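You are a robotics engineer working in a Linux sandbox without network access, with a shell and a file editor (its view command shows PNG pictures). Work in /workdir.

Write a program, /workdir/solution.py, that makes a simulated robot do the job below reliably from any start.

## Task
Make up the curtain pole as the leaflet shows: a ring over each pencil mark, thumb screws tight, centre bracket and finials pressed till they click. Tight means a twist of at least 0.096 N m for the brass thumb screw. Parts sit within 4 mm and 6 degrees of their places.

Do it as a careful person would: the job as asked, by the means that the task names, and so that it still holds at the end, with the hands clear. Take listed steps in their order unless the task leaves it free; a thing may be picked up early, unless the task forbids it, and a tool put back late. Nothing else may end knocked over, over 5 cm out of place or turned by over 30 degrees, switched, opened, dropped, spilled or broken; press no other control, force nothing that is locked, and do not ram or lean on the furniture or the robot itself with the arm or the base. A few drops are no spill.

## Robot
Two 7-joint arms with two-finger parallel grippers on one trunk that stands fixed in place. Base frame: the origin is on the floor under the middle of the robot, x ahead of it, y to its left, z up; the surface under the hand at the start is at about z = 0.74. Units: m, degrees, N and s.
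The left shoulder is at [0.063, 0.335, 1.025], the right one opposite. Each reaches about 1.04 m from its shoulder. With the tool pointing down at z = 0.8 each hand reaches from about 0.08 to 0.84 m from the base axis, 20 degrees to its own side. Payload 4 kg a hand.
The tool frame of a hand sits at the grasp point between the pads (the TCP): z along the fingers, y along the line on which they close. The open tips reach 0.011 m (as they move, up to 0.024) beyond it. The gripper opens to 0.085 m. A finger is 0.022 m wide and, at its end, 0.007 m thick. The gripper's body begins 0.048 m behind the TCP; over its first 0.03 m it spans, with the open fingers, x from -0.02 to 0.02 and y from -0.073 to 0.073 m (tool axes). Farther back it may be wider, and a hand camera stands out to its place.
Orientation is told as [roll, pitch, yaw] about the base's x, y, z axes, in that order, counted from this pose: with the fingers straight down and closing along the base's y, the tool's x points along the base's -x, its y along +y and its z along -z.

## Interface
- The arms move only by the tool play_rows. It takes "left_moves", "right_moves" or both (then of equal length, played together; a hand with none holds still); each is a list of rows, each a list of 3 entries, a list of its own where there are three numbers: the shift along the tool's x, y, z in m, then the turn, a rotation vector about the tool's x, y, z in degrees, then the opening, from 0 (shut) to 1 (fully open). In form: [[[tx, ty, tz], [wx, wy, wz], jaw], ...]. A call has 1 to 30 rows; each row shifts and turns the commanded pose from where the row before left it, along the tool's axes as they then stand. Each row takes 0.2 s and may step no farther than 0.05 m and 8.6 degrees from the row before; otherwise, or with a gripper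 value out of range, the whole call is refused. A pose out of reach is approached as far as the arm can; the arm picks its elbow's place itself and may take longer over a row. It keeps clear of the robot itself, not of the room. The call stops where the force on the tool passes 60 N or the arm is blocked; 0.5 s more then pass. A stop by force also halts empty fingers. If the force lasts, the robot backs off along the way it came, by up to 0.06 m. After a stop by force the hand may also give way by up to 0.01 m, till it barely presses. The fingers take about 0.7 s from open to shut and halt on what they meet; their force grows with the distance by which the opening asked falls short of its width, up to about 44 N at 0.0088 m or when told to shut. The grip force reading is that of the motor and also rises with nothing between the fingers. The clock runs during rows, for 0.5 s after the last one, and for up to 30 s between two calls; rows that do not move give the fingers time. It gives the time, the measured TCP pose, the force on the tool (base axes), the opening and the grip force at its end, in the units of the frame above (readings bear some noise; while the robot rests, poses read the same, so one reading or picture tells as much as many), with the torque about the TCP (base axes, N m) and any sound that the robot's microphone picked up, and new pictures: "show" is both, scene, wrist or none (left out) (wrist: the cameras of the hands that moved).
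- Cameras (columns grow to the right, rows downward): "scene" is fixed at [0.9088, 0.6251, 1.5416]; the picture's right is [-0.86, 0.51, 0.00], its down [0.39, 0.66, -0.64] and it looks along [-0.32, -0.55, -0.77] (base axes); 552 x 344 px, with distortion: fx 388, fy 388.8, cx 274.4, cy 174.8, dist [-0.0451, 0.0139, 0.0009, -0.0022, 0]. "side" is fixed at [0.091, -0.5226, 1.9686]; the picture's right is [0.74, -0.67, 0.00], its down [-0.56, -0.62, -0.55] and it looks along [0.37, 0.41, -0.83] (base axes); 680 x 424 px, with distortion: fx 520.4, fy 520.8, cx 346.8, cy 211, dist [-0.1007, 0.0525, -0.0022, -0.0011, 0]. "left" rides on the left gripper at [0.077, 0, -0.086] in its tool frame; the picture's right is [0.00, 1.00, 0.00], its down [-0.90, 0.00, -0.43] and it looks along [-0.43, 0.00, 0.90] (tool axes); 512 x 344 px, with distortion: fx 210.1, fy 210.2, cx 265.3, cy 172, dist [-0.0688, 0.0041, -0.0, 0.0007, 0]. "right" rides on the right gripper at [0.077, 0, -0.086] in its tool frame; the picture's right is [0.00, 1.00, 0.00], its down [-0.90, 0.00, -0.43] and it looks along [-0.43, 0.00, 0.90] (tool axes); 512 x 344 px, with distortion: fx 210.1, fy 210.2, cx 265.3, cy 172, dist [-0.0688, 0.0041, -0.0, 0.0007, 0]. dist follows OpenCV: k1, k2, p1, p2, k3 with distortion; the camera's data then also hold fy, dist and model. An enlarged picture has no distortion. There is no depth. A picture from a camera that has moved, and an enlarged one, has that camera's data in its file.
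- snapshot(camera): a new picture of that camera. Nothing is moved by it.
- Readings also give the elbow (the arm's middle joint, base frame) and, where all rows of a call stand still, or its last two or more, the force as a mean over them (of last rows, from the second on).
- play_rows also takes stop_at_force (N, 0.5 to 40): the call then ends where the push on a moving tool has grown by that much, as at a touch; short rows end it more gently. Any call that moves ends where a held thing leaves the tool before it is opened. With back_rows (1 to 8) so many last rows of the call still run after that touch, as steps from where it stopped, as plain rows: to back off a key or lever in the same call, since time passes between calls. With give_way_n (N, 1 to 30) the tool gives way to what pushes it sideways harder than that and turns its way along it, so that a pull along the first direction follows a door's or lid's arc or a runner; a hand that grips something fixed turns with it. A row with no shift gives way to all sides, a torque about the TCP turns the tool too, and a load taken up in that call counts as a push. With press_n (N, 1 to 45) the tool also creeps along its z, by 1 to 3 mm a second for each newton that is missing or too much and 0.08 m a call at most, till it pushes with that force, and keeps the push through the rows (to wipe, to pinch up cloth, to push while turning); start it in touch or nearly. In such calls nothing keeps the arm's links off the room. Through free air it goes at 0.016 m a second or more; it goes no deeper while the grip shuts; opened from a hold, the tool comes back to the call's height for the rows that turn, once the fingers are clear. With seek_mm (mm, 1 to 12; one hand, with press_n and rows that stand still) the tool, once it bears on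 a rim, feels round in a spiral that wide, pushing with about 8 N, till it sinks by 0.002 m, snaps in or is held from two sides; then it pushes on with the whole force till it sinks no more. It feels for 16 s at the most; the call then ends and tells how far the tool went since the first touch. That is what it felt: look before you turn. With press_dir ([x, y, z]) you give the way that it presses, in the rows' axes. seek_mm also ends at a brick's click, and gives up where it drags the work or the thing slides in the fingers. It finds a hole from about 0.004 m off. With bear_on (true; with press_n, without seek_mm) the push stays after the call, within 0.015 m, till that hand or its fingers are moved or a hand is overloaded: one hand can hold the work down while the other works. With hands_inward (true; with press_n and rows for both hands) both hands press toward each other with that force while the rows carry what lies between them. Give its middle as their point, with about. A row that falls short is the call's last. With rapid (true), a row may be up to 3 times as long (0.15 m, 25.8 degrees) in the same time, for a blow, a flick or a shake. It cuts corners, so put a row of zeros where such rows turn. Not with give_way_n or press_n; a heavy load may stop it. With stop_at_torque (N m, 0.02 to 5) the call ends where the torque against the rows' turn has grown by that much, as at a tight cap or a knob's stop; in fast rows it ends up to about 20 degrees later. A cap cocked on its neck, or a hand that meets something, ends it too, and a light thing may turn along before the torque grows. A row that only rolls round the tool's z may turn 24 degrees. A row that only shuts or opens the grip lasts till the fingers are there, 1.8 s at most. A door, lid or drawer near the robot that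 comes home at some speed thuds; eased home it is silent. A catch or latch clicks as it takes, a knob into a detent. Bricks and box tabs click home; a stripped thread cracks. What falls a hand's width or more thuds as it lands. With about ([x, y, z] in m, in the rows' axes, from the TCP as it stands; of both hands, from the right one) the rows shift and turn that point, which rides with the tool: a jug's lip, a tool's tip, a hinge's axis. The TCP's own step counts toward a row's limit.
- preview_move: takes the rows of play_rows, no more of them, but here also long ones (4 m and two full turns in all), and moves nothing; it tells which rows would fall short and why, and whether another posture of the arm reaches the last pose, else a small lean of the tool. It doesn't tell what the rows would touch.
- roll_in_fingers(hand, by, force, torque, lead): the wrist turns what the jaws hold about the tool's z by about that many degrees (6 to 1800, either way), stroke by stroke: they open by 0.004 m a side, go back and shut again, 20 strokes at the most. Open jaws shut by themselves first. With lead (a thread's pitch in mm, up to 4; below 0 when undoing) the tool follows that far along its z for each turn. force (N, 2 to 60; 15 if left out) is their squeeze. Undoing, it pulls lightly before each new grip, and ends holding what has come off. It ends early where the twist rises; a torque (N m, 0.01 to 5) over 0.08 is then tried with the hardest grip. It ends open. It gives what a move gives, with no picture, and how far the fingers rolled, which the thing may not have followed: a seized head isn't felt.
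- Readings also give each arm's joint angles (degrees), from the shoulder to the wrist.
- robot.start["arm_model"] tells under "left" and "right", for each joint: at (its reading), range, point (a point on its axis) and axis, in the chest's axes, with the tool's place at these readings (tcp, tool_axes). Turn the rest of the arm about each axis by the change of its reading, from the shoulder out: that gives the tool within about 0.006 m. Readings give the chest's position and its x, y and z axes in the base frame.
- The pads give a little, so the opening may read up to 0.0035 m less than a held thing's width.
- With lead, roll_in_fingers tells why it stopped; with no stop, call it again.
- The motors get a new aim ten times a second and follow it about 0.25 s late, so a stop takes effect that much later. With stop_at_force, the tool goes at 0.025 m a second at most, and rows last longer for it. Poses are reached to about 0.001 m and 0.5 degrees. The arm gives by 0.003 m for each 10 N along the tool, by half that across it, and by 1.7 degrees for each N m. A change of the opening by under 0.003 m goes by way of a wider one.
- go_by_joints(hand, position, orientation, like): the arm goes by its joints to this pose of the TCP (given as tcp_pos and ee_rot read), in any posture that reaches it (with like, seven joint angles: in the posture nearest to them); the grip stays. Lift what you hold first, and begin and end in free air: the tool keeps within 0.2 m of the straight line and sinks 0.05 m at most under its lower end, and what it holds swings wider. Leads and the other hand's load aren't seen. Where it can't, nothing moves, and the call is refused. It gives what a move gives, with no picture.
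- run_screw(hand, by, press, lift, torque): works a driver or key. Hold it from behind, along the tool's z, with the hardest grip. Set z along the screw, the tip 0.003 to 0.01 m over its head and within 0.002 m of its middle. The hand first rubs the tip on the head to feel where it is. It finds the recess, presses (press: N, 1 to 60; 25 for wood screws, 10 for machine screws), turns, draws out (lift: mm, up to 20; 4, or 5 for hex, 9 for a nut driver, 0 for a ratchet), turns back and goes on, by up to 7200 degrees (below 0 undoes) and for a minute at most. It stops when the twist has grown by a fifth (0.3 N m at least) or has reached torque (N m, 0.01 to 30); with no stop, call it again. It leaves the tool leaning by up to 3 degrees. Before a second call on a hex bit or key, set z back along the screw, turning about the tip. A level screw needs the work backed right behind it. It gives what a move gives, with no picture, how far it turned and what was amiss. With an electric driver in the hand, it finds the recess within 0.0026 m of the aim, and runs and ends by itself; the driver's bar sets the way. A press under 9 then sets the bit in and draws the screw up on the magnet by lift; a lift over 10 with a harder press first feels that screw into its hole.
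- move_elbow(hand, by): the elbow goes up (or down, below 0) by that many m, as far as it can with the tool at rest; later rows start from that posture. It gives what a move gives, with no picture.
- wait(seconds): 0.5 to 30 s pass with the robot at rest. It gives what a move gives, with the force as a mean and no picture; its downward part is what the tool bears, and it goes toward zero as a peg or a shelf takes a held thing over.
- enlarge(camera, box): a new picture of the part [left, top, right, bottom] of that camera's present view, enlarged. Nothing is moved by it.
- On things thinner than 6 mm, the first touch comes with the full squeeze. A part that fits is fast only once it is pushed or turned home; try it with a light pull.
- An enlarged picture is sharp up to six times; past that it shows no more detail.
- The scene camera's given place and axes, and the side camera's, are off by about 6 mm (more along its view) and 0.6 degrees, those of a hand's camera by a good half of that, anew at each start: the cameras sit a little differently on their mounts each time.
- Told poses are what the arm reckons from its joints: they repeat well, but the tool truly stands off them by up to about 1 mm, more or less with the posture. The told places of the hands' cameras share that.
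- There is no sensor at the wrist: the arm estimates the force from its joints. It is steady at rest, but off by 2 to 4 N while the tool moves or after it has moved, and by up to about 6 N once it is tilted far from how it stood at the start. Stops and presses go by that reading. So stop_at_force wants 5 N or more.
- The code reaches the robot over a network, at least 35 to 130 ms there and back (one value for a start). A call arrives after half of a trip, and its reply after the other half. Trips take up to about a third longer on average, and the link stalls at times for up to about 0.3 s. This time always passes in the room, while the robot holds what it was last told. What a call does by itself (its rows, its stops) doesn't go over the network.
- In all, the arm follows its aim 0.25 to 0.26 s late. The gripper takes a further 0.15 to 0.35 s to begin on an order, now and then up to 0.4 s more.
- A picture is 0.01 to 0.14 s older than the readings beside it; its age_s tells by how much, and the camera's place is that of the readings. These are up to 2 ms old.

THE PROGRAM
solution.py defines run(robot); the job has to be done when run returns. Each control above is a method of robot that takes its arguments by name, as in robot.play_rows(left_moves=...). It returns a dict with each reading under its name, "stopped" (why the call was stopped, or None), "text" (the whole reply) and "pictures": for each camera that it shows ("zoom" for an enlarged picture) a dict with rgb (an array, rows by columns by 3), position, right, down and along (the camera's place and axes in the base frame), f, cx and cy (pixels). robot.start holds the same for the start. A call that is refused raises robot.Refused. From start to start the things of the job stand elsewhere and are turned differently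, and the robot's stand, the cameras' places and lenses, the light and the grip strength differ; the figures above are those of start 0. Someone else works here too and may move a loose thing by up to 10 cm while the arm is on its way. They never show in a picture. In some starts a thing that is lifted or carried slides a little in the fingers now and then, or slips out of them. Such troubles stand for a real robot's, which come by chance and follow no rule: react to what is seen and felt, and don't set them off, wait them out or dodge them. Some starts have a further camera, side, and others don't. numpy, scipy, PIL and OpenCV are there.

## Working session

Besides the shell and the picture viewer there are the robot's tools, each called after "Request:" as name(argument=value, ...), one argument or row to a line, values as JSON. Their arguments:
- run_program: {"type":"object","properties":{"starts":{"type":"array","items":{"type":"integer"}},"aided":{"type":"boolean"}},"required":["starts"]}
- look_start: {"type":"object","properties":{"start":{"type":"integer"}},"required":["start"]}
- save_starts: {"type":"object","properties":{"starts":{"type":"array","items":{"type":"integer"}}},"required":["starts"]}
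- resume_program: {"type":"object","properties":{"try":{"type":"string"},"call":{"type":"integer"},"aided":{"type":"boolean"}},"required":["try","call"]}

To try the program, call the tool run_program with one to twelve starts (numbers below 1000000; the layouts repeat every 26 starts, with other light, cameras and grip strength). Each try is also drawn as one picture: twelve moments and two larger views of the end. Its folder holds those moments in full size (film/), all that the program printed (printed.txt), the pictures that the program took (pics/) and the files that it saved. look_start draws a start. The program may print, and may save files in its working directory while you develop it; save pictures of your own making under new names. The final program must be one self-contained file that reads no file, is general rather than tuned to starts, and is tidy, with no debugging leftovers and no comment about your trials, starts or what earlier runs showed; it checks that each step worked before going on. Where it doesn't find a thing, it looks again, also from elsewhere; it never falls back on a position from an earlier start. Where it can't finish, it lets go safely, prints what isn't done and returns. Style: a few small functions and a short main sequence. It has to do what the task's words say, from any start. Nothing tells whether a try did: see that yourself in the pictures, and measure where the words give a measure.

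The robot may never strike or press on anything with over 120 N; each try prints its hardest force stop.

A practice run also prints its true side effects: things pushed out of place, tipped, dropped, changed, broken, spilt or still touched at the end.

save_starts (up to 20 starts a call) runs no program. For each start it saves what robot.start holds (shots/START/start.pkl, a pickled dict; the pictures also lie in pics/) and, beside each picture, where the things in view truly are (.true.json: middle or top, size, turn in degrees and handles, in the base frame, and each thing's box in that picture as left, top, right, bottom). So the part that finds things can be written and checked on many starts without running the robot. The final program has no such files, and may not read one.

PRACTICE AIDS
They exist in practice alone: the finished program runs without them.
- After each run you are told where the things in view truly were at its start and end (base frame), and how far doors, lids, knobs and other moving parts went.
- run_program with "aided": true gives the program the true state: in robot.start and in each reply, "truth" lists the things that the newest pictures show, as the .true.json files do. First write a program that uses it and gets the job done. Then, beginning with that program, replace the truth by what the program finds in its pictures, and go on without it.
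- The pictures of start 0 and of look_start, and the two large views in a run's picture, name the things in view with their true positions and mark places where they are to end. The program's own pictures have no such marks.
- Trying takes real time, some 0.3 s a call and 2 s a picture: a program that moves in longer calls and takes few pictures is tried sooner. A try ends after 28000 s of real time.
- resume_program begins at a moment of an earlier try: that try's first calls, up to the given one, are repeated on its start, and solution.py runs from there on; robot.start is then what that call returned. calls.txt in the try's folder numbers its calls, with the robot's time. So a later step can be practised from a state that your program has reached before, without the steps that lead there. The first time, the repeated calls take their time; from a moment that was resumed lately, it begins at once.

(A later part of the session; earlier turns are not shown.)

```bash
cd /workdir/dev; wc -l *.py *.txt *.sh; cat build.sh off.sh; cat a_geom.py b_kin.py
```

```text
    80 a_geom.py
    65 b_kin.py
    74 c_shape.py
   197 d_see.py
   139 e_parts.py
   357 f_arm.py
    89 g_find.py
   259 g_survey.py
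   327 h_hold.py
   470 i_steps.py
    51 k_main.py
    31 lib0.py
    25 m_1.py
    27 m_10.py
    27 m_2.py
    33 m_3.py
     6 m_3a.py
    19 m_4.py
    20 m_5.py
    24 m_6.py
    37 m_7.py
    15 m_8.py
     7 m_9.py
    32 m_drop.py
    48 m_flat.py
    35 m_full.py
    36 m_quick.py
    65 m_ring.py
    15 m_survey.py
    17 mont.py
     8 truth.py
    13 v.py
    49 x_util.py
    35 y_draw.py
    50 y_mock.py
    21 y_off.py
    38 y_shape.py
   118 z_dev.py
     8 y_all.txt
    23 y_bench.txt
    17 y_dropsurvey.txt
     6 y_dropv.txt
     7 y_mat.txt
    13 y_match.txt
     3 y_plain.txt
     4 y_q.txt
     5 y_seam.txt
    30 y_seam2.txt
    48 y_seq.txt
    61 y_stat.txt
    20 y_survey.txt
     9 build.sh
     4 off.sh
     3 sec.sh
  3220 total
#!/bin/bash
# usage: build.sh main.py [state.pkl]
cd /workdir/dev
cat [a-k]_*.py z_dev.py > /workdir/solution.py
if [ -n "$2" ]; then python3 -c "
import base64,zlib,sys,pickle
b=open('$2','rb').read(); print('STATE=%r'%base64.b64encode(zlib.compress(b)).decode()); print('resume at call',pickle.loads(b)['calls'],file=sys.stderr)" >> /workdir/solution.py; fi
cat $1 >> /workdir/solution.py
python3 -m py_compile /workdir/solution.py
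#!/bin/bash
# usage: off.sh script.py [extra files]  -- runs script after the library
cd /workdir/dev; s=$1; shift
cat [a-k]_*.py y_mock.py y_draw.py $s > /tmp/off_$$.py; python3 /tmp/off_$$.py "$@"
import collections
import contextlib
import copy
import functools
import itertools
import operator

import cv2
import numpy as np
from scipy import ndimage
from scipy.spatial import ConvexHull
from scipy.spatial.distance import cdist
from scipy.spatial.transform import Rotation

# ---------------------------------------------------------------- poses (4 x 4 matrices, metres and degrees)

X, Y, Z = np.eye(3)
TOOL_DOWN = np.diag([-1.0, 1.0, -1.0])
inv, first = np.linalg.inv, operator.itemgetter(0)


def unit(v):
    return v / np.maximum(np.linalg.norm(v, axis=-1, keepdims=True), 1e-12)


def pose(p=(0, 0, 0), R=np.eye(3)):
    T = np.eye(4)
    T[:3, :3], T[:3, 3] = R, p
    return T


def shift(x=0.0, y=0.0, z=0.0):
    return pose((x, y, z))


def turn(axis, degrees):
    return pose(R=Rotation.from_rotvec(np.asarray(axis) * degrees, degrees=True).as_matrix())


def twist(v):
    """Pose from a shift (m) and a rotation vector (rad)."""
    return pose(v[:3], Rotation.from_rotvec(v[3:]).as_matrix())


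def apply(T, points):
    return np.asarray(points) @ T[:3, :3].T + T[:3, 3]


def standing(x, y, z, yaw=0.0):
    return shift(x, y, z) @ turn(Z, yaw)


def yaw_of(T):
    return np.degrees(np.arctan2(T[1, 0], T[0, 0]))


def rotvec(R):
    return Rotation.from_matrix(R[:3, :3]).as_rotvec(degrees=True)


def apart(A, B):
    """Distance and angle between two poses."""
    return np.linalg.norm(A[:3, 3] - B[:3, 3]), np.linalg.norm(rotvec(inv(A) @ B))


def angle(u, v):
    return np.degrees(np.arccos(np.clip(unit(u) @ unit(v), -1, 1)))


def between(A, B, s):
    """The pose a share s of the straight way from A to B."""
    R = A[:3, :3] @ Rotation.from_rotvec(s * rotvec(inv(A) @ B), degrees=True).as_matrix()
    return pose(A[:3, 3] + s * (B[:3, 3] - A[:3, 3]), R)


def leaning(heading, lean):
    """Tool orientation: camera uppermost, fingers leaning from straight down toward a heading."""
    return turn(Z, heading) @ turn(Y, -lean) @ turn(X, 180)


# ---------------------------------------------------------------- arm kinematics

UPPER_ARM, FOREARM, WRIST_TO_TCP = 0.4207, 0.3143, 0.3095
JOINT_LOW = np.array([-175, -126, -175, 2, -175, -117, -175.0])
JOINT_HIGH = np.array([175, 126, 175, 145, 175, 117, 175.0])
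JOINT_SIGNS = {"left": np.array([-1, 1, 1, 1, 1, 1, 1]), "right": np.array([1, 1, -1, 1, -1, 1, -1])}
SHOULDERS = {"left": np.array([0.06, 0.33, 1.025]), "right": np.array([0.06, -0.33, 1.025])}
OUTWARD = {"left": 1, "right": -1}
SWIVELS = np.arange(-40.0, 81.0, 10.0)


def _spin(axis, a):
    R = np.zeros(a.shape + (3, 3))
    i, j = (axis + 1) % 3, (axis + 2) % 3
    R[..., axis, axis] = 1
    R[..., i, i] = R[..., j, j] = np.cos(a)
    R[..., j, i], R[..., i, j] = np.sin(a), -np.sin(a)
    return R


def forward(side, joints):
    """Elbows, wrists and tool poses for an array of joint angles."""
    a = np.radians(joints) * JOINT_SIGNS[side]
    R = _spin(2, a[..., 0]) @ _spin(1, a[..., 1])
    elbow = SHOULDERS[side] + UPPER_ARM * R[..., 2]
    R = R @ _spin(2, a[..., 2]) @ _spin(1, a[..., 3])
    wrist = elbow + FOREARM * R[..., 2]
    R = R @ _spin(2, a[..., 4]) @ _spin(1, a[..., 5]) @ _spin(2, a[..., 6] + np.pi)
    T = np.zeros(R.shape[:-2] + (4, 4))
    T[..., :3, :3], T[..., :3, 3], T[..., 3, 3] = R, wrist + WRIST_TO_TCP * R[..., 2], 1
    return elbow, wrist, T


def postures(side, T):
    """Joint angles that reach T, for each swivel of the elbow and either bend of the wrist, and their strain."""
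    wrist = T[:3, 3] - WRIST_TO_TCP * T[:3, 2] - SHOULDERS[side]
    d = np.linalg.norm(wrist)
    line = wrist / d
    along = min((UPPER_ARM ** 2 - FOREARM ** 2 + d * d) / (2 * d), UPPER_ARM - 1e-6)
    up = unit(Z - line * line[2])
    out = OUTWARD[side] * np.cross(up, line)
    s = np.radians(SWIVELS)[:, None]
    elbow = along * line + np.sqrt(UPPER_ARM ** 2 - along ** 2) * (np.cos(s) * up + np.sin(s) * out)
    a1, a2 = np.arctan2(elbow[:, 1], elbow[:, 0]), np.arccos(elbow[:, 2] / UPPER_ARM)
    R = _spin(2, a1) @ _spin(1, a2)
    fore = np.einsum("nji,nj->ni", R, unit(wrist - elbow))
    a3, a4 = np.arctan2(fore[:, 1], fore[:, 0]), np.arccos(np.clip(fore[:, 2], -1, 1))
    M = np.swapaxes(R @ _spin(2, a3) @ _spin(1, a4), 1, 2) @ T[:3, :3] @ np.diag([-1.0, -1, 1])
    a5, a6 = np.arctan2(M[:, 1, 2], M[:, 0, 2]), np.arccos(np.clip(M[:, 2, 2], -1, 1))
    a7 = np.arctan2(M[:, 2, 1], -M[:, 2, 0])
    a = np.vstack([np.c_[a1, a2, a3, a4, a5, a6, a7], np.c_[a1, a2, a3, a4, a5 + np.pi, -a6, a7 + np.pi]])
    joints = (np.degrees(a) * JOINT_SIGNS[side] + 180) % 360 - 180
    margin = np.minimum(joints - JOINT_LOW, JOINT_HIGH - joints)
    strain = (np.clip(1 - margin / [40, 25, 40, 35, 50, 25, 60], 0, None) ** 2).sum(1) * 3
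    strain += (np.tile(SWIVELS - 15, 2) / 60) ** 2 + (np.clip(np.abs(joints[:, 2]) - 50, 0, None) / 60) ** 2
    to_spare = UPPER_ARM + FOREARM - d
    strain += 4 * np.clip(1 - joints[:, 5] / 25, 0, 1.2) ** 2 + 6 * max(1 - to_spare / 0.04, 0) ** 2
    strain[(margin < [5, 5, 5, 8, 8, 5, 12]).any(1) | (to_spare < 0.004)] = np.inf
    return joints, strain


def strain_at(side, T):
    return postures(side, T)[1].min()
```

```bash
cd /workdir/dev; cat f_arm.py
```

```text
# ---------------------------------------------------------------- the room and the arms

CAMERA_AS_TOLD = shift(0.0769, 0, -0.0861) @ turn(Y, -25.5) @ turn(Z, 90)
FULL_GAP = 0.085


class Trouble(Exception):
    """A step did not work out."""


def expect(condition, complaint):
    if not condition:
        raise Trouble(complaint)


def moved_balls(T, balls):
    """Balls carried by each of the poses T."""
    T = np.reshape(T, (-1, 4, 4))
    centres = np.einsum("nij,mj->nmi", T[:, :3, :3], balls[:, :3]) + T[:, None, :3, 3]
    return np.c_[centres.reshape(-1, 3), np.tile(balls[:, 3], len(T))]


def link_balls(side, joints):
    elbow, wrist, _ = forward(side, np.atleast_2d(joints))
    points = [SHOULDERS[side] + s * (elbow - SHOULDERS[side]) for s in np.linspace(0.4, 1, 5)]
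    points = np.vstack(points + [elbow + s * (wrist - elbow) for s in np.linspace(0.2, 1, 5)])
    return np.c_[points, np.full(len(points), 0.058)]


def crowding(gaps):
    """A cost for passing this close to things; infinite where something would be touched."""
    return np.inf if gaps.min() < 0.0008 else np.sum((np.clip(0.01 - gaps, 0, None) / 0.005) ** 2)


class Cell:
    """The robot and all that is known of the table."""

    def __init__(self, robot):
        self.robot, self.reply = robot, dict(robot.start)
        self.arms = {side: Arm(self, side) for side in OUTWARD}
        self.things, self.batten = [], None
        self.front, self.right, self.left = 0.45, -0.54, 0.44
        self.table, self.pressed = None, None

    def call(self, control, **arguments):
        """Any control but a camera; a click is put down to the part that was last pressed."""
        reply = getattr(self.robot, control)(**arguments)
        self.reply.update(reply)
        for arm in self.arms.values():
            arm.pose = arm.told_pose()
        if self.pressed and any(sound in reply.get("heard", "") for sound in ("snap", "click")):
            self.pressed.fast = True
        return reply

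    def loose(self, kind):
        return [t for t in self.things if t.kind is kind and t.carrier is None]

    def seated(self, kind=None):
        return [t for t in self.things if t.carrier is self.batten and kind in (None, t.kind)]

    def on_table(self, x, y):
        return cv2.pointPolygonTest(self.table, (float(x), float(y)), False) >= 0

    def keep_out(self):
        """The table, the space past its ends, and the space behind the work, where the leaflet stands."""
        boxes = [(shift(self.front + 0.48, 0, TABLE - 0.1), (1, 3, 0.1984)),
                 (shift(0.5, self.left + 0.572, 1), (3, 1, 3)), (shift(0.5, self.right - 0.58, 0.3), (3, 1, 1))]
        if self.batten is None:
            return boxes + [(shift(1, 0, TABLE), (1.1, 3, 0.24)), (shift(1.35, 0, 1), (1, 3, 1))]
        places = apply(inv(self.batten.pose), [t.pose[:3, 3] for t in self.things if t.carrier is None])
        rear = places[np.abs(places[:, 1]) < 0.38, 0].max() + 0.07
        return boxes + [(self.batten.pose @ shift(rear) @ turn(Y, 15) @ shift(0.15, 0, 0.18), (0.3, 0.7, 0.4))]

    def obstacles(self, ignore=(), more=()):
        things = [t for t in self.things if t not in ignore and not isinstance(t.carrier, Arm)]
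        return boxes_of(things, self.keep_out() + list(more))


def gaps_to(obstacles, balls):
    """The least distance from the balls to each box."""
    frames, halves = obstacles
    gaps = np.full(len(frames), 1.0)
    low, high = balls[:, :3].min(0), balls[:, :3].max(0)
    middle = np.abs(frames[:, :3, :3] @ ((low + high) / 2) + frames[:, :3, 3]) - halves
    near = (middle < np.abs(frames[:, :3, :3]) @ ((high - low) / 2) + 0.08).all(1)
    out = np.abs(balls[:, :3] @ np.swapaxes(frames[near, :3, :3], 1, 2) + frames[near, None, :3, 3]) - halves[near, None]
    distance = np.linalg.norm(np.maximum(out, 0), axis=2) + np.minimum(out.max(2), 0) - balls[:, 3]
    gaps[near] = distance.min(1)
    return gaps


def along_path(poses, step=0.015):
    path = [poses[0]]
    for A, B in zip(poses, poses[1:]):
        distance, degrees = apart(A, B)
        count = int(max(distance / step, degrees / 10)) + 1
        path += [between(A, B, (k + 1) / count) for k in range(count)]


def over(T, height=0.99):
    """A pose above T and above all that stands on the table."""
    return shift(-0.02, 0, max(0.01, height - T[2, 3])) @ T


class Arm:
    def __init__(self, cell, side):
        self.cell, self.side, self.out = cell, side, OUTWARD[side]
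        self.camera, self.offsets = CAMERA_AS_TOLD, []
        self.aim = self.pose = self.told_pose()
        self.opening, self.grip, self.lane = FULL_GAP, None, []

    def read(self, name):
        return np.array(self.cell.reply[f"{self.side}_{name}"])

    def told_pose(self):
        return pose(self.read("tcp_pos"), Rotation.from_euler("xyz", self.read("ee_rot"), degrees=True).as_matrix() @ TOOL_DOWN)

    @property
    def gap(self):
        return float(self.read("finger_gap"))

    @property
    def other(self):
        return self.cell.arms["right" if self.side == "left" else "left"]

    @property
    def load(self):
        return next((t for t in self.cell.things if t.carrier is self), None)

    @property
    def rest(self):
        return shift(0.6, 0.38 * self.out, 1.04) @ leaning(0, 22)

    def balls(self):
        balls = hand_balls(self.gap)
        return np.vstack([balls, moved_balls(self.load.local, self.load.kind.balls)]) if self.load else balls

    # planning

    def strains(self, poses):
        """For each posture of the arm, its joint angles at these poses, and how hard it is to go through them so."""
        joints, strain = map(np.array, zip(*[postures(self.side, T) for T in poses]))
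        wrist_roll = np.abs(np.diff(joints[..., 4], axis=0)).max(0, initial=0)
        return joints.swapaxes(0, 1), strain.max(0) + np.minimum(wrist_roll / 90, 1.5) ** 2

    def roomy(self, poses, obstacles, near=None):
        """The strains and first joint angles of the postures in which the links stay clear at these poses; the
        easiest comes first, if need be with a liking for those near to given joint angles."""
        joints, strain = self.strains(poses)
        for k in np.argsort(strain if near is None else strain + np.abs(joints[:, 0] - near).max(1) / 100):
            if np.isfinite(strain[k]) and gaps_to(obstacles, link_balls(self.side, joints[k])).min() > 0.005:
                yield strain[k], joints[k, 0]

    def cost(self, poses, openings, obstacles):
        """How hard it is for the hand to pass through these poses in straight lines, with an opening for each leg."""
        for strain, _ in self.roomy(poses, obstacles):
            balls = [moved_balls(along_path(poses[n:n + 2]), hand_balls(gap)) for n, gap in enumerate(openings)]
            return strain + crowding(gaps_to(obstacles, np.vstack(balls)))
        return np.inf

    def body(self, joints, balls):
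        return np.vstack([link_balls(self.side, joints), moved_balls(forward(self.side, joints)[2], balls)])

    def swing_test(self, obstacles, ends):
        """A test of the straight way between two sets of joint angles: the arm must stay 2 cm from everything,
        or at least as far as it is at the ends of its whole route."""
        own, others = self.balls(), self.other.body(self.other.read("joint angles"), self.other.balls()[::3])

        def gaps(joints):
            balls = self.body(joints, own)
            big = balls[balls[:, 3] > 0.0075]
            return np.append(gaps_to(obstacles, balls), (cdist(big[:, :3], others[:, :3]) - big[:, 3:] - others[:, 3]).min())

        def clear(start, end):
            way = np.linspace(start, end, int(np.abs(end - start).max() / 3) + 3)
            return all((gaps(joints) > least).all() for joints in (way[len(way) // 2], way[1::5], way))

        least = np.minimum(0.02, gaps(np.array(ends)) - 0.002)
        return clear

    def lifted(self, T, joints, clear):
        """Joint angles for T that are near to these and can be reached from them; failing that, the same."""
        choices, strain = postures(self.side, T)
        best = np.argsort(strain + np.abs(choices - joints).max(1) / 10)[:3]
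        return next((choices[k] for k in best if np.isfinite(strain[k]) and clear(joints, choices[k])), joints)

    def detours(self, start, end):
        """Joint angles halfway between two sets, with the hand lifted, and more and more scattered."""
        scatter = np.random.default_rng(len(self.cell.things) + int(self.cell.reply["time_s"])).normal(size=(150, 7))
        vias = (start + end) / 2 + np.linspace(0, 1, 150)[:, None] * (scatter * (20, 15, 20, 20, 25, 25, 25) - (0, 25, 0, 0, 0, 0, 0))
        tips = forward(self.side, vias)[2][:, :3, 3]
        allowed = ((vias > JOINT_LOW + 12) & (vias < JOINT_HIGH - 12)).all(1) & (vias[:, 1] > 5)
        return vias[allowed & (tips[:, 0] > 0.4) & (tips[:, 2] > 0.95) & (tips[:, 2] < 1.25)]

    def chains(self, now, end, T, clear):
        """Ever wider ways between two sets of joint angles; a load is kept low if it can be, lest it fall far."""
        yield [now, end]
        for height in (0.91, 0.99) if self.load else (0.99,):
            up, down = self.lifted(over(self.pose, height), now, clear), self.lifted(over(T, height), end, clear)
            yield from ([now, *stops, end] for stops in ([down], [up], [up, down]))
        yield from ([now, *stops, down, end] for via in self.detours(up, down) for stops in ([up, via], [via]))

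    def route(self, poses):
        """Joint angles along a clear way to the first of these poses."""
        obstacles, now = self.cell.obstacles(), self.read("joint angles")
        for _, end in itertools.islice(self.roomy(poses, obstacles, now), 4):
            clear = self.swing_test(obstacles, (now, end))
            for chain in self.chains(now, end, poses[0], clear):
                if all(clear(a, b) for a, b in zip(chain, chain[1:])):
                    return chain
        return None

    def legs(self, start, end):
        """The straight way between two sets of joint angles, in legs on which the tool keeps near its line."""
        way = np.linspace(start, end, 21)
        track = forward(self.side, way)[2][:, :3, 3]
        if (np.linalg.norm(track - np.linspace(track[0], track[-1], 21), axis=1).max() < 0.12
                and track[:, 2].min() > track[[0, -1], 2].min() - 0.03 and np.abs(end - start).max() < 150):
            return [end] * int(np.abs(end - start).max() > 0)
        return self.legs(start, way[10]) + self.legs(way[10], end)

    # moving

    def swing(self, T, joints):
        """Go by the joints; False if the robot will not."""
        orientation = Rotation.from_matrix(T[:3, :3] @ TOOL_DOWN).as_euler("xyz", degrees=True)
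        try:
            stopped = self.cell.call("go_by_joints", hand=self.side, position=T[:3, 3].tolist(),
                                     orientation=orientation.tolist(), like=joints.tolist())["stopped"]
        except self.cell.robot.Refused:
            return False
        self.aim = self.pose if stopped else T
        if stopped:
            raise Trouble(stopped)
        return True

    def travel(self, *poses):
        """Go through free air to the first pose, in a posture that suits the others too."""
        self.lane = []
        expect(np.isfinite(self.strains(poses)[1].min()), f"the {self.side} hand cannot reach there")
        for _ in range(4):
            chain = self.route(poses)
            if chain:
                legs = [joints for a, b in zip(chain, chain[1:]) for joints in self.legs(a, b)]
                if all(self.swing(forward(self.side, q)[2], q) for q in legs[:-1]) and self.swing(poses[0], chain[-1]):
                    return
            self.move(over(self.pose), between(over(self.pose), over(poses[0]), 0.5))
            self.aim = self.pose
        raise Trouble(f"the {self.side} arm has no clear way")

    def park(self):
        if apart(self.pose, self.rest)[0] > 0.02:
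            self.travel(self.rest)

    def rows(self, poses, speed, spin):
        """Rows that take the aim through these poses; each makes up for the rounding of the one before."""
        rows = []
        for goal in poses:
            start = self.aim
            distance, degrees = apart(start, goal)
            count = int(max(distance / speed, degrees / spin) / 0.2) + 1
            for k in range(count):
                step = inv(self.aim) @ between(start, goal, (k + 1) / count)
                offset, rotation = step[:3, 3].round(4), rotvec(step).round(1)
                rows.append([offset.tolist(), rotation.tolist(), self.opening / FULL_GAP])
                self.aim = self.aim @ twist(np.r_[offset, np.radians(rotation)])
        return rows

    def still(self, count=1):
        return [[[0, 0, 0], [0, 0, 0], self.opening / FULL_GAP]] * count

    def play(self, rows, **options):
        """Gives the reason if the rows were cut short; the robot then aims at where the hand is."""
        reply = self.cell.call("play_rows", **{f"{self.side}_moves": rows}, **options)
        stopped = reply["stopped"] or next((remark for remark in reply if "out of reach" in remark), None)
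        if stopped:
            self.aim = self.pose
        return stopped

    def move(self, *poses, speed=0.12, spin=40, **options):
        """Straight lines through these poses; gives the reason if the move was stopped."""
        rows = self.rows(poses, speed, spin)
        for k in range(0, len(rows), 30):
            stopped = self.play(rows[k:k + 30], **options)
            if stopped:
                return stopped
        return None

    def go(self, *poses, **options):
        """A move through free air."""
        stopped = self.move(*poses, **options)
        distance, degrees = apart(self.pose, self.aim)
        if distance > 0.0018 or degrees > 0.9:
            self.aim = self.pose
        expect(not stopped and distance < 0.015, stopped or f"the {self.side} hand fell short")

    def settle(self, T):
        """Go to T and trim the aim until the measured pose agrees."""
        if apart(self.pose, T)[0] > 0.002:
            self.go(T, speed=0.06)
        for _ in range(2):
            distance, degrees = apart(self.pose, T)
            if distance > 0.0008 or degrees > 0.7:
                self.trim(T)

    def trim(self, T):
        self.move(between(self.aim, self.aim @ inv(self.pose) @ T, 0.6))

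    def open_to(self, opening):
        self.opening = float(np.clip(opening, 0, FULL_GAP))
        self.play(self.still())

    def push(self, direction, newtons, slack=0.005):
        """Push along a direction (batten axes) until the force has grown by so much, and ease off.
        The arm gives about 1 mm for each newton; the slack is the free way allowed for besides."""
        way = (slack + 0.001 * newtons) * self.cell.batten.pose[:3, :3] @ direction
        if not self.move(pose(way) @ self.pose, speed=0.015, stop_at_force=newtons):
            self.move(self.pose)

    def bear_down(self, newtons):
        self.play(self.still(8), press_n=newtons, press_dir=(-self.pose[2, :3]).tolist(), bear_on=True)
        self.aim = self.pose

    # looking

    def picture(self, frame):
        """An enlarged picture. Its camera's place tells where the hand has come to rest since the last reading,
        but for a steady offset between the two."""
        data = self.cell.robot.enlarge(camera=self.side, box=[int(v) for v in frame])["pictures"]["zoom"]
        axes = Rotation.from_matrix(np.column_stack([data["right"], data["down"], data["along"]])).as_matrix()
        tool, told = pose(data["position"], axes) @ inv(CAMERA_AS_TOLD), self.told_pose()
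        self.offsets.append(np.r_[told[:3, 3] - tool[:3, 3], np.radians(rotvec(told @ inv(tool)))])
        offset = twist(np.median(self.offsets, axis=0))
        self.pose = pose(tool[:3, 3] + offset[:3, 3], offset[:3, :3] @ tool[:3, :3])
        return Picture(data, self)

    def look(self, points, margin=0.01):
        """An enlarged picture that takes in these points (base frame)."""
        lens = self.cell.robot.start["pictures"][self.side]
        size = np.array(lens["rgb"].shape[1::-1])
        seen = apply(inv(self.pose @ self.camera), np.atleast_2d(points))
        seen[:, 2] = np.maximum(seen[:, 2], 0.03)
        ray = np.clip(np.vstack([(seen[:, :2] + m) / seen[:, 2:] for m in (-margin, margin)]), -1.5, 1.5)
        uv = (lens["cx"], lens["cy"]) + lens["f"] * ray * (1 + lens["dist"][0] * np.sum(ray ** 2, 1, keepdims=True))
        uv = np.clip(uv, 0, size)
        span = size * max(1 / 6, (np.ptp(uv, axis=0) / size).max())
        corner = np.clip((uv.min(0) + uv.max(0) - span) / 2, 0, size - span)
        return self.picture(np.r_[corner, corner + span])


def viewpoint(target, heading, lean, distance):
    """The tool pose that puts the target in the middle of the hand camera's picture."""
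    camera = pose(R=(leaning(heading, lean) @ CAMERA_AS_TOLD)[:3, :3])
    return pose(target) @ camera @ shift(z=-distance) @ inv(CAMERA_AS_TOLD)
```

```bash
cd /workdir/dev; cat c_shape.py d_see.py e_parts.py
```

```text
# ---------------------------------------------------------------- shapes
# A solid is a cloud of points that stands for its convex hull.

def box(centre, size, round_off=0.0):
    """Box, given in mm."""
    corners = np.array(list(itertools.product((-0.5, 0.5), repeat=3))) * (np.array(size) - 2 * round_off)
    if round_off:
        corners = (corners[:, None] + ball((0, 0, 0), round_off, 150) * 1000).reshape(-1, 3)
    return (corners + centre) / 1000


def ball(centre, radius, count=1500):
    k = np.arange(count) + 0.5
    z, a = 1 - 2 * k / count, k * np.pi * (3 - np.sqrt(5))
    return (np.c_[np.sqrt(1 - z * z) * np.cos(a), np.sqrt(1 - z * z) * np.sin(a), z] * radius + centre) / 1000


def lathe(centre, axis, *profile):
    """Solid of revolution about a coordinate axis, from (place along the axis, radius) pairs in mm."""
    a = np.linspace(0, 2 * np.pi, 64, endpoint=False)[:, None]
    rim = np.cos(a) * np.roll(axis, 1) + np.sin(a) * np.roll(axis, 2)
    return (np.vstack([at * axis + radius * rim for at, radius in profile]) + centre) / 1000


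def bar(start, end, radius, width):
    """A flat link of the gripper: round-ended in the y-z plane, of this width along x (metres)."""
    a = np.linspace(0, 2 * np.pi, 8, endpoint=False)
    rim = np.c_[np.cos(a), np.sin(a)] * radius
    flat = np.vstack([start + rim, end + rim])
    return np.vstack([np.c_[np.full(len(flat), x), flat] for x in (-width / 2, width / 2)])


def tip_reach(gap):
    """How far the finger tips reach beyond the TCP at this opening."""
    return np.sqrt(0.0575 ** 2 - (gap / 2 - 0.0055) ** 2) - 0.033


def finger_links(gap):
    """(start, end, radius, width) of the links of the finger on the +y side."""
    y, tip = gap / 2, tip_reach(gap)
    knuckle = np.array([y + 0.0257, tip - 0.051])
    swing = 0.8 * (1 - gap / 0.085)
    crank = np.array([0.0306 + 0.0317 * np.cos(swing - 0.12), -0.0835 + 0.0317 * np.sin(swing - 0.12)])
    return [(np.array([y + 0.0037, tip - 0.0035]), np.array([y + 0.0037, tip - 0.034]), 0.0037, 0.022),
            (np.array([y + 0.009, tip - 0.013]), np.array([y + 0.009, tip - 0.043]), 0.005, 0.018),
            (np.array([y + 0.008, tip - 0.044]), knuckle, 0.007, 0.028),
            (np.array([y + 0.008, tip - 0.045]), np.array([0.0132, -0.0775]), 0.007, 0.039),
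            (knuckle, crank, 0.007, 0.028),
            (crank, np.array([0.0306, -0.0835]), 0.008, 0.028)]


def hand_solids(gap):
    links = [bar(*link) for link in finger_links(gap)]
    pad = box((0, 500 * gap + 3.5, 1000 * tip_reach(gap) - 18.75), (22, 7, 37.5))
    fingers = [pad] + links[1:]
    return fingers + [s * (1, -1, 1) for s in fingers] + [box((0, 0, -100), (62, 80, 72))]


@functools.lru_cache(None)
def hand_balls(gap):
    """The gripper, its camera and the wrist as balls (x, y, z, radius) in the tool frame."""
    balls = [(x, gap / 2 + 0.0035, tip_reach(gap), 0.0) for x in (-0.011, 0.011)]
    for start, end, radius, width in finger_links(gap):
        along = np.linspace(start, end, int(np.linalg.norm(end - start) / (1.6 * radius)) + 2)
        across = np.linspace(radius - width / 2, width / 2 - radius, max(2, int(width / (1.7 * radius))))
        balls += [(x, y, z, radius) for x in across for y, z in along]
    balls += [(x, -y, z, r) for x, y, z, r in balls]
    balls += [(x, y, -0.082, 0.02) for x in (-0.012, 0.012) for y in (-0.02, 0.02)]
    balls += [(0, 0, z, 0.046) for z in np.arange(-0.115, -0.32, -0.03)]
    balls += [(0.083, y, -0.098, 0.024) for y in (-0.008, 0.008)] + [(0.05, 0, -0.115, 0.02)]
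    balls += [(0.056, y, -0.17, 0.026) for y in (-0.025, 0.025)]
    return np.array(balls)


# ---------------------------------------------------------------- fitting outlines to pictures

DARK, WARM = np.array([2.2, 0, -1.6]), np.array([-1.0, 0, 1.0])   # how log colour changes on leaving a part


class Picture:
    """An undistorted picture of a hand camera, with the hand's own outline as a blind region."""

    def __init__(self, data, arm):
        self.rgb = data["rgb"].astype(np.float32)
        self.f, self.centre = data["f"], np.array([data["cx"], data["cy"]])
        self.size = np.array(self.rgb.shape[1::-1])
        self.arm, self.tool = arm, arm.pose
        self.blind = np.zeros(self.rgb.shape[:2], np.uint8)
        self.paint(hand_solids(arm.gap), self.tool, 0.001, self.blind)
        self.paint(hand_solids(arm.other.gap), arm.other.pose, 0.003, self.blind)

    @property
    def view(self):
        """Takes base coordinates to the camera's."""
        return inv(self.tool @ self.arm.camera)

    def pixels(self, seen):
        return self.centre + self.f * seen[..., :2] / np.maximum(seen[..., 2:], 0.005)

    def paint(self, solids, T, margin=0.0, onto=None):
        mask = np.zeros_like(self.blind) if onto is None else onto
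        for solid in solids:
            seen = apply(self.view @ T, solid)
            if seen[:, 2].max() > 0.01:
                hull = cv2.convexHull(np.clip(self.pixels(seen), -20000, 20000).astype(np.float32))
                hull = np.round(hull * 8).astype(np.int32)
                cv2.fillConvexPoly(mask, hull, 1, shift=3)
                grow = int(2 * margin * self.f / max(seen[:, 2].mean(), 0.05))
                if grow:
                    cv2.polylines(mask, [hull], True, 1, grow, shift=3)
        return mask

    def surround(self, thing):
        """Note what else may hide a thing, and where something as dark as it is lies behind it."""
        others = [t for t in self.arm.cell.things if t is not thing]
        self.screens, self.murk = boxes_of(others), np.zeros_like(self.blind)
        for other in others:
            self.paint(other.kind.dark, other.pose, onto=self.murk)

    def hidden(self, points):
        """Which points (base frame) lie behind other things."""
        frames, halves = self.screens
        eye = inv(self.view)[:3, 3]
        rays = (points - eye - 0.001 * unit(points - eye)) @ np.swapaxes(frames[:, :3, :3], 1, 2) + 1e-12
        start = (frames[:, :3, :3] @ eye + frames[:, :3, 3])[:, None]
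        enter, leave = np.sort([(s * halves[:, None] - start) / rays for s in (-1, 1)], axis=0)
        return (np.maximum(enter.max(2), 0) < np.minimum(leave.min(2), 1)).any(0)

    def inside(self, uv, border=2):
        return ((uv > border) & (uv < self.size - 1 - border)).all(-1)

    def under(self, mask, uv):
        u, v = np.moveaxis(np.clip(np.round(uv), 0, self.size - 1).astype(int), -1, 0)
        return mask[v, u] > 0

    def colours(self, uv, image=None):
        uv = uv.astype(np.float32)
        return cv2.remap(self.rgb if image is None else image, uv[..., 0], uv[..., 1], cv2.INTER_LINEAR,
                         borderMode=cv2.BORDER_REPLICATE)


def hull_outline(picture, solid, M, spacing):
    """Points of a solid on its outline in the picture, and the outward normals there; M takes it to the camera."""
    uv = picture.pixels(apply(M, solid))
    ring = cv2.convexHull(uv.astype(np.float32), returnPoints=False)[:, 0]
    ring = np.append(ring, ring[0])
    steps = np.diff(uv[ring], axis=0)
    run = np.r_[0, np.cumsum(np.linalg.norm(steps, axis=1))]
    at = np.arange(spacing / 2, run[-1], max(spacing, run[-1] / 1500))
    edge = np.searchsorted(run, at) - 1
    share = ((at - run[edge]) / np.diff(run)[edge])[:, None]
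    return (1 - share) * solid[ring[edge]] + share * solid[ring[edge + 1]], unit(steps[edge, ::-1] * (1, -1))


def outline(picture, layers, T, spacing=4.0):
    """The visible outline of a model at T: model points, their normals in the picture, and colour cues."""
    M = picture.view @ T
    found = [(np.zeros((0, 3)), np.zeros((0, 2)), np.zeros((0, 3)))]
    for cue, solids, hiders in layers:
        mask = picture.paint(solids + hiders, T) | picture.blind | picture.murk * (cue is DARK)
        for solid in solids:
            if apply(M, solid)[:, 2].min() < 0.02:
                continue
            points, normals = hull_outline(picture, solid, M, spacing)
            uv = picture.pixels(apply(M, points))
            keep = picture.inside(uv, 4) & ~picture.under(mask, uv + 2.5 * normals)
            keep &= ~picture.under(picture.blind, uv - 2 * normals)
            found.append((points[keep], normals[keep], np.tile(cue, (keep.sum(), 1))))
    return [np.vstack(column) for column in zip(*found)]


def find_edges(picture, uv, normals, cues, reach):
    """Offset along each normal of the best edge within reach (pixels), and whether it is a clear one."""
    steps = np.arange(-np.ceil(reach) - 4, np.ceil(reach) + 4.1, 0.5)
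    line = uv[:, None] + steps[None, :, None] * normals[:, None]
    sideways = normals[:, None, ::-1] * (1, -1)
    profile = sum(picture.colours(line + k * sideways) for k in (-1.2, 0, 1.2)) / 3
    level = np.einsum("nsc,nc->ns", np.log(profile + 10), cues)
    rise = ndimage.gaussian_filter1d(level, 1.0, axis=1)
    rise = rise[:, 11:-5] - rise[:, 5:-11]
    best = 8 + (np.minimum(rise, 0.5 + 0.2 * rise) * np.exp(-0.5 * (steps[8:-8] / reach) ** 2)).argmax(1)
    rows = np.arange(len(uv))[:, None]
    window = profile[rows, best[:, None] + np.arange(-6, 7)]
    within, beyond = window[:, :3].mean(1), window[:, -3:].mean(1)
    change = beyond - within
    share = np.einsum("nsc,nc->ns", window[:, 2:-2] - within[:, None], change)
    share = np.clip(share / (np.sum(change ** 2, axis=1, keepdims=True) + 1e-6), 0, 1)
    offset = steps[best] + 2.25 - 0.5 * share.sum(1)
    return offset, rise[rows[:, 0], best - 8] > 0.12


def match(picture, layers, T, reach):
    """Pairs of model points and the edge points seen for them within reach (metres), and how many were sought."""
    points, normals, cues = outline(picture, layers, T)
    shown = ~picture.hidden(apply(T, points))
    points, normals, cues = points[shown], normals[shown], cues[shown]
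    if not len(points):
        return points, normals, np.zeros((0, 2)), 0
    seen = apply(picture.view @ T, points)
    uv = picture.pixels(seen)
    offset, clear = find_edges(picture, uv, normals, cues, max(2.0, reach * picture.f / np.median(seen[:, 2])))
    return points[clear], normals[clear], (uv + offset[:, None] * normals)[clear], len(points)


def misfits(picture, M, points, normals, edges):
    """Distances of the edges from the outline, in metres at the thing."""
    seen = apply(M, points)
    return np.sum((picture.pixels(seen) - edges) * normals, axis=1) * seen[:, 2] / picture.f


def solve(residuals, x, spread, noise):
    """Robust Gauss-Newton steps on x, which is held to zero as firmly as its spread says."""
    for _ in range(4):
        r = residuals(x)
        J = np.column_stack([(residuals(x + 1e-5 * e) - r) / 1e-5 for e in np.eye(len(x))])
        w = 0.1 / (noise * (1 + (r / noise) ** 2)) ** 2
        x = x - np.linalg.solve(J.T * w @ J + np.diag(spread ** -2.0), J.T * w @ r + x / spread ** 2)
    return x


def narrowing(reach):
    return [r for r in (0.02, 0.012, 0.007, 0.004, 0.002) if r <= reach] + [0.001, 0.001]


def in_si(spread):
    return np.maximum(np.r_[np.array(spread[:3]) / 1000, np.radians(spread[3:])], 1e-7)


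def fit(pictures, thing, spread, reach, frame=None, slack=0.0006):
    """Move a thing's model until its outline lies on the edges. The spread (3 x mm, 3 x degrees) says how free it is
    in the given frame. Gives the pose, the share of the outline that agrees within the slack, and its number of points."""
    frame = thing.pose if frame is None else frame
    local = inv(frame) @ thing.pose
    for picture in pictures:
        picture.surround(thing)
    views = [p.view @ frame for p in pictures]
    grain = min(np.linalg.norm(apply(V @ local, thing.kind.middle)) / p.f for p, V in zip(pictures, views))
    x = np.zeros(6)

    def residuals(x):
        T = twist(x) @ local
        return np.concatenate([misfits(p, V @ T, *m[:3]) for p, V, m in zip(pictures, views, pairs)])

    for reach in narrowing(reach):
        pairs = [match(p, thing.kind.layers, frame @ twist(x) @ local, reach) for p in pictures]
        x = solve(residuals, x, in_si(spread), max(0.4 * reach, 0.7 * grain))
    sought = sum(m[3] for m in pairs)
    return frame @ twist(x) @ local, np.sum(np.abs(residuals(x)) < max(slack, 1.2 * grain)) / max(sought, 1), sought


def calibrate(cell, pictures):
    """Fit the batten and the mounts of both hand cameras together."""
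    batten, arms = cell.batten, list(cell.arms.values())
    start = batten.pose
    for picture in pictures:
        picture.surround(batten)
    spread = np.r_[in_si((10, 10, 0.5, 0.05, 0.05, 3)), np.tile(in_si((3, 3, 4, 0.4, 0.4, 0.4)), 2)]
    x = np.zeros(18)

    def residuals(x):
        batten.pose = start @ twist(x[:6])
        for arm, change in zip(arms, x[6:].reshape(2, 6)):
            arm.camera = CAMERA_AS_TOLD @ twist(change)
        return np.concatenate([misfits(p, p.view @ batten.pose, *m[:3]) for p, m in zip(pictures, pairs)] + [[]])

    pairs = []
    for reach in [0.012] + narrowing(0.012):
        residuals(x)
        pairs = [match(p, BATTEN.layers, batten.pose, reach) for p in pictures]
        x = solve(residuals, x, spread, max(0.4 * reach, 0.0005))
    return np.sum(np.abs(residuals(x)) < 0.001) / max(sum(m[3] for m in pairs), 1)
# ---------------------------------------------------------------- the parts
# Frames: brackets, rings and poles have y along the pole; screws and finials stand on their origin, z up;
# the batten has its origin on the table under its middle and x away from the robot. Sizes are in mm.

TABLE = 0.74
PLATE_TOP, POLE_AXIS, BLOCK_TOP = 0.024, 0.090, 0.106
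MARKS = (0.064, 0.108, 0.152)
RING_RADIUS, RING_WIRE, POLE_RADIUS = 0.0187, 0.0024, 0.008


class Kind:
    """What a sort of thing looks like (layers of cue, solids, solids that only hide) and the room it takes."""

    def __init__(self, name, layers, room):
        self.name, self.layers, self.spare = name, layers, []
        self.room = np.array(room, float) / 1000
        self.solids = [solid for _, solids, _ in layers for solid in solids]
        self.body = self.solids + [solid for _, _, hiders in layers for solid in hiders]
        self.dark = [solid for cue, solids, _ in layers for solid in solids if cue is DARK]
        self.balls = np.vstack([self._fill(*b) for b in self.room])
        self.corners = np.vstack([box(*b) for b in room])
        self.middle = (self.corners.min(0) + self.corners.max(0)) / 2

    @staticmethod
    def _fill(centre, size):
        radius = min(size.min() / 2, 0.008)
        spans = [np.linspace(radius - s / 2, s / 2 - radius, int(np.ceil(s / radius / 2))) for s in size]
        return [np.r_[centre + p, radius] for p in itertools.product(*spans)]


def hoop(pieces=20):
    a = np.linspace(0, 2 * np.pi, pieces + 1)
    beads = [ball(1000 * RING_RADIUS * np.array([np.sin(t), 0, np.cos(t)]), 1000 * RING_WIRE, 60) for t in a]
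    return [np.vstack(pair) for pair in zip(beads, beads[1:])]


ENDS = (1, -1)
PLATES = [box((0, 0, 23), (48, 52, 2))] + [box((0, 212 * e, 23), (52, 76, 2)) for e in ENDS]
SHOES = [box((0, 193 * e, 28), (45, 42, 8)) for e in ENDS]
LINES = [box((0, 1000 * y * e, 22), (68, 2, 0.2)) for y in MARKS for e in ENDS]
BATTEN = Kind("batten", [(DARK, PLATES + LINES, SHOES), (WARM, [box((0, 0, 11), (75, 500, 22), 1.5)], PLATES + SHOES)],
              [((0, 0, 12), (75, 500, 24)), ((0, 0, 30), (10, 20, 12)),
               ((0, 193, 28), (45, 42, 8)), ((0, -193, 28), (45, 42, 8))])
CENTRE = Kind("centre bracket",
              [(DARK, [box((0, 0, 67.7), (25, 72, 28.6), 3.2), box((0, 0, 35), (14, 14, 60), 0.7),
                       box((0, 0, 9), (25.4, 36, 18), 1)], []),
               (DARK, [lathe((0, 20 * e, 82), Z, (0, 3.1)) for e in ENDS], [])],
              [((0, 0, 67.7), (25, 72, 28.6)), ((0, 0, 35), (14, 14, 40)), ((0, 0, 9), (26, 36, 18))])
END = Kind("end bracket",
           [(DARK, [lathe((0, 0, 66), Y, (-6.9, 13.1), (-6.3, 13.7), (6.3, 13.7), (6.9, 13.1)),
                    box((0, 0, 30), (13.7, 13.7, 56), 0.5),
                    np.vstack([box((0, 0, 2), (30, 24, 4)), box((0, 0, 2), (24, 30, 4))])], [])],
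           [((0, 0, 66), (27, 14, 27)), ((0, 0, 30), (14, 14, 52)), ((0, 0, 2), (30, 30, 4))])
POLE = Kind("half pole",
            [(DARK, [lathe((0, 0, 0), Y, (0, 6.8), (1.2, 7.9), (200.5, 7.9), (201.5, 7))],
              [lathe((0, 0, 0), Y, (190, 4.7), (216, 4.7))])],
            [((0, 101, 0), (15, 202, 7)), ((0, 101, 0), (7, 202, 15)), ((0, 209, 0), (8, 14, 8))])
SCREW = Kind("thumb screw",
             [(WARM, [lathe((0, 0, 0), Z, (10, 9.9), (21.5, 9.9), (22, 9.4)), lathe((0, 0, 0), Z, (0, 2.9), (11, 2.9))], [])],
             [((0, 0, 16), (19, 19, 12)), ((0, 0, 5), (6, 6, 10))])
FINIAL = Kind("finial",
              [(WARM, [ball((0, 0, 33.5), 16.1), lathe((0, 0, 0), Z, (0, 11), (1, 12), (11.5, 12), (15.5, 8))], [])],
              [((0, 0, 33.5), (30, 30, 32)), ((0, 0, 9), (23, 23, 18))])
RING = Kind("ring", [(WARM, hoop(), [])],
            [((0, 0, 19), (28, 5, 5)), ((0, 0, -22), (28, 5, 11)), ((18, 0, 0), (7, 5, 36)), ((-18, 0, 0), (7, 5, 36))])
EYELET = Kind("eyelet", [(WARM, [lathe((0, 0, -24.5), Y, (-0.9, 3.5), (0.9, 3.5))], [])], [((0, 0, -24.5), (7, 2, 7))])
RACK = Kind("ring rack", [(WARM, [box((0, 0, 3), (60.5, 211, 6)), box((0, 0, 19), (32, 210, 26))], [])],
            [((0, 0, 3), (60, 210, 6)), ((0, 0, 19), (32, 210, 26))])
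CRADLE = Kind("pole cradle", [(WARM, [box((0, 0, 3), (88, 132, 6))] + [box((0, 58 * e, 12), (88, 16, 24)) for e in ENDS], [])],
              [((0, 0, 3), (88, 132, 6))] + [((0, 58 * e, 12), (88, 16, 24)) for e in ENDS])
BLOCK = Kind("screw block", [(WARM, [box((0, 0, 9), (40, 100, 18))], [])], [((0, 0, 9), (40, 100, 18))])
WORK = Kind("curtain pole", [(DARK, [], [])], [((0, 0, 72), (28, 72, 100)), ((0, 0, 78), (44, 420, 52))])


def resting(kind, *orientations):
    """Poses of a kind's middle, over a point of the table, when it rests in these orientations."""
    points = np.vstack(kind.solids) - kind.middle
    return [shift(z=-apply(R, points)[:, 2].min()) @ R for R in orientations]


UPRIGHT = np.eye(4)
IN_CRADLE, IN_RACK, RACK_PITCH = 0.024, 0.041, 0.034
for _kind in (BATTEN, RACK, CRADLE, BLOCK):
    _kind.rests = resting(_kind, UPRIGHT)
CENTRE.rests = resting(CENTRE, UPRIGHT, turn(Y, 90), turn(X, 180))
END.rests = resting(END, UPRIGHT, turn(Y, 91), turn(X, 96.1))
SCREW.rests = resting(SCREW, UPRIGHT, turn(Y, 90), turn(X, 180))
FINIAL.rests = resting(FINIAL, UPRIGHT, turn(Y, 83))
POLE.rests = resting(POLE, UPRIGHT)
RING.rests = resting(RING, turn(X, 90))


def yaws(kind, rest, step):
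    """The different ways in which a kind, resting so, can be turned on the table."""
    upright = abs(rest[2, 2]) > 0.99
    if upright and kind in (SCREW, FINIAL):
        return [0]
    return np.arange(0, 180 if upright and kind is not POLE else 360, step)


def slots_of(holder):
    """Where rings stand in the rack, or half poles lie in the cradle."""
    if holder.kind is RACK:
        return [holder.pose @ shift(0, RACK_PITCH * (k - 2.5), IN_RACK) for k in range(6)]
    return [holder.pose @ shift(0.026 * side, -0.101, IN_CRADLE) for side in ENDS]


class Thing:
    """A thing on the table, in a hand, or seated on the batten; `local` is its pose in that carrier's frame,
    `place` the pose on the batten for which it is meant."""

    def __init__(self, kind, T, rivals=()):
        self.kind, self.carrier, self.local, self.place = kind, None, T, None
        self.rivals, self.doubtful, self.missing, self.fast = list(rivals), False, False, False

    @property
    def middle(self):
        return apply(self.pose, self.kind.middle)

    @property
    def pose(self):
        return self.local if self.carrier is None else self.carrier.pose @ self.local

    @pose.setter
    def pose(self, T):
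        self.local = T if self.carrier is None else inv(self.carrier.pose) @ T

    def ride(self, carrier):
        T = self.pose
        self.carrier = carrier
        self.pose = T


def boxes_of(things, more=()):
    """The room these things take: for each box, the pose that takes base coordinates to its own, and its half size."""
    boxes = [(t.pose @ pose(centre), size) for t in things for centre, size in t.kind.room] + list(more)
    return np.reshape([inv(T) for T, _ in boxes], (-1, 4, 4)), np.reshape([size for _, size in boxes], (-1, 3)) / 2
```

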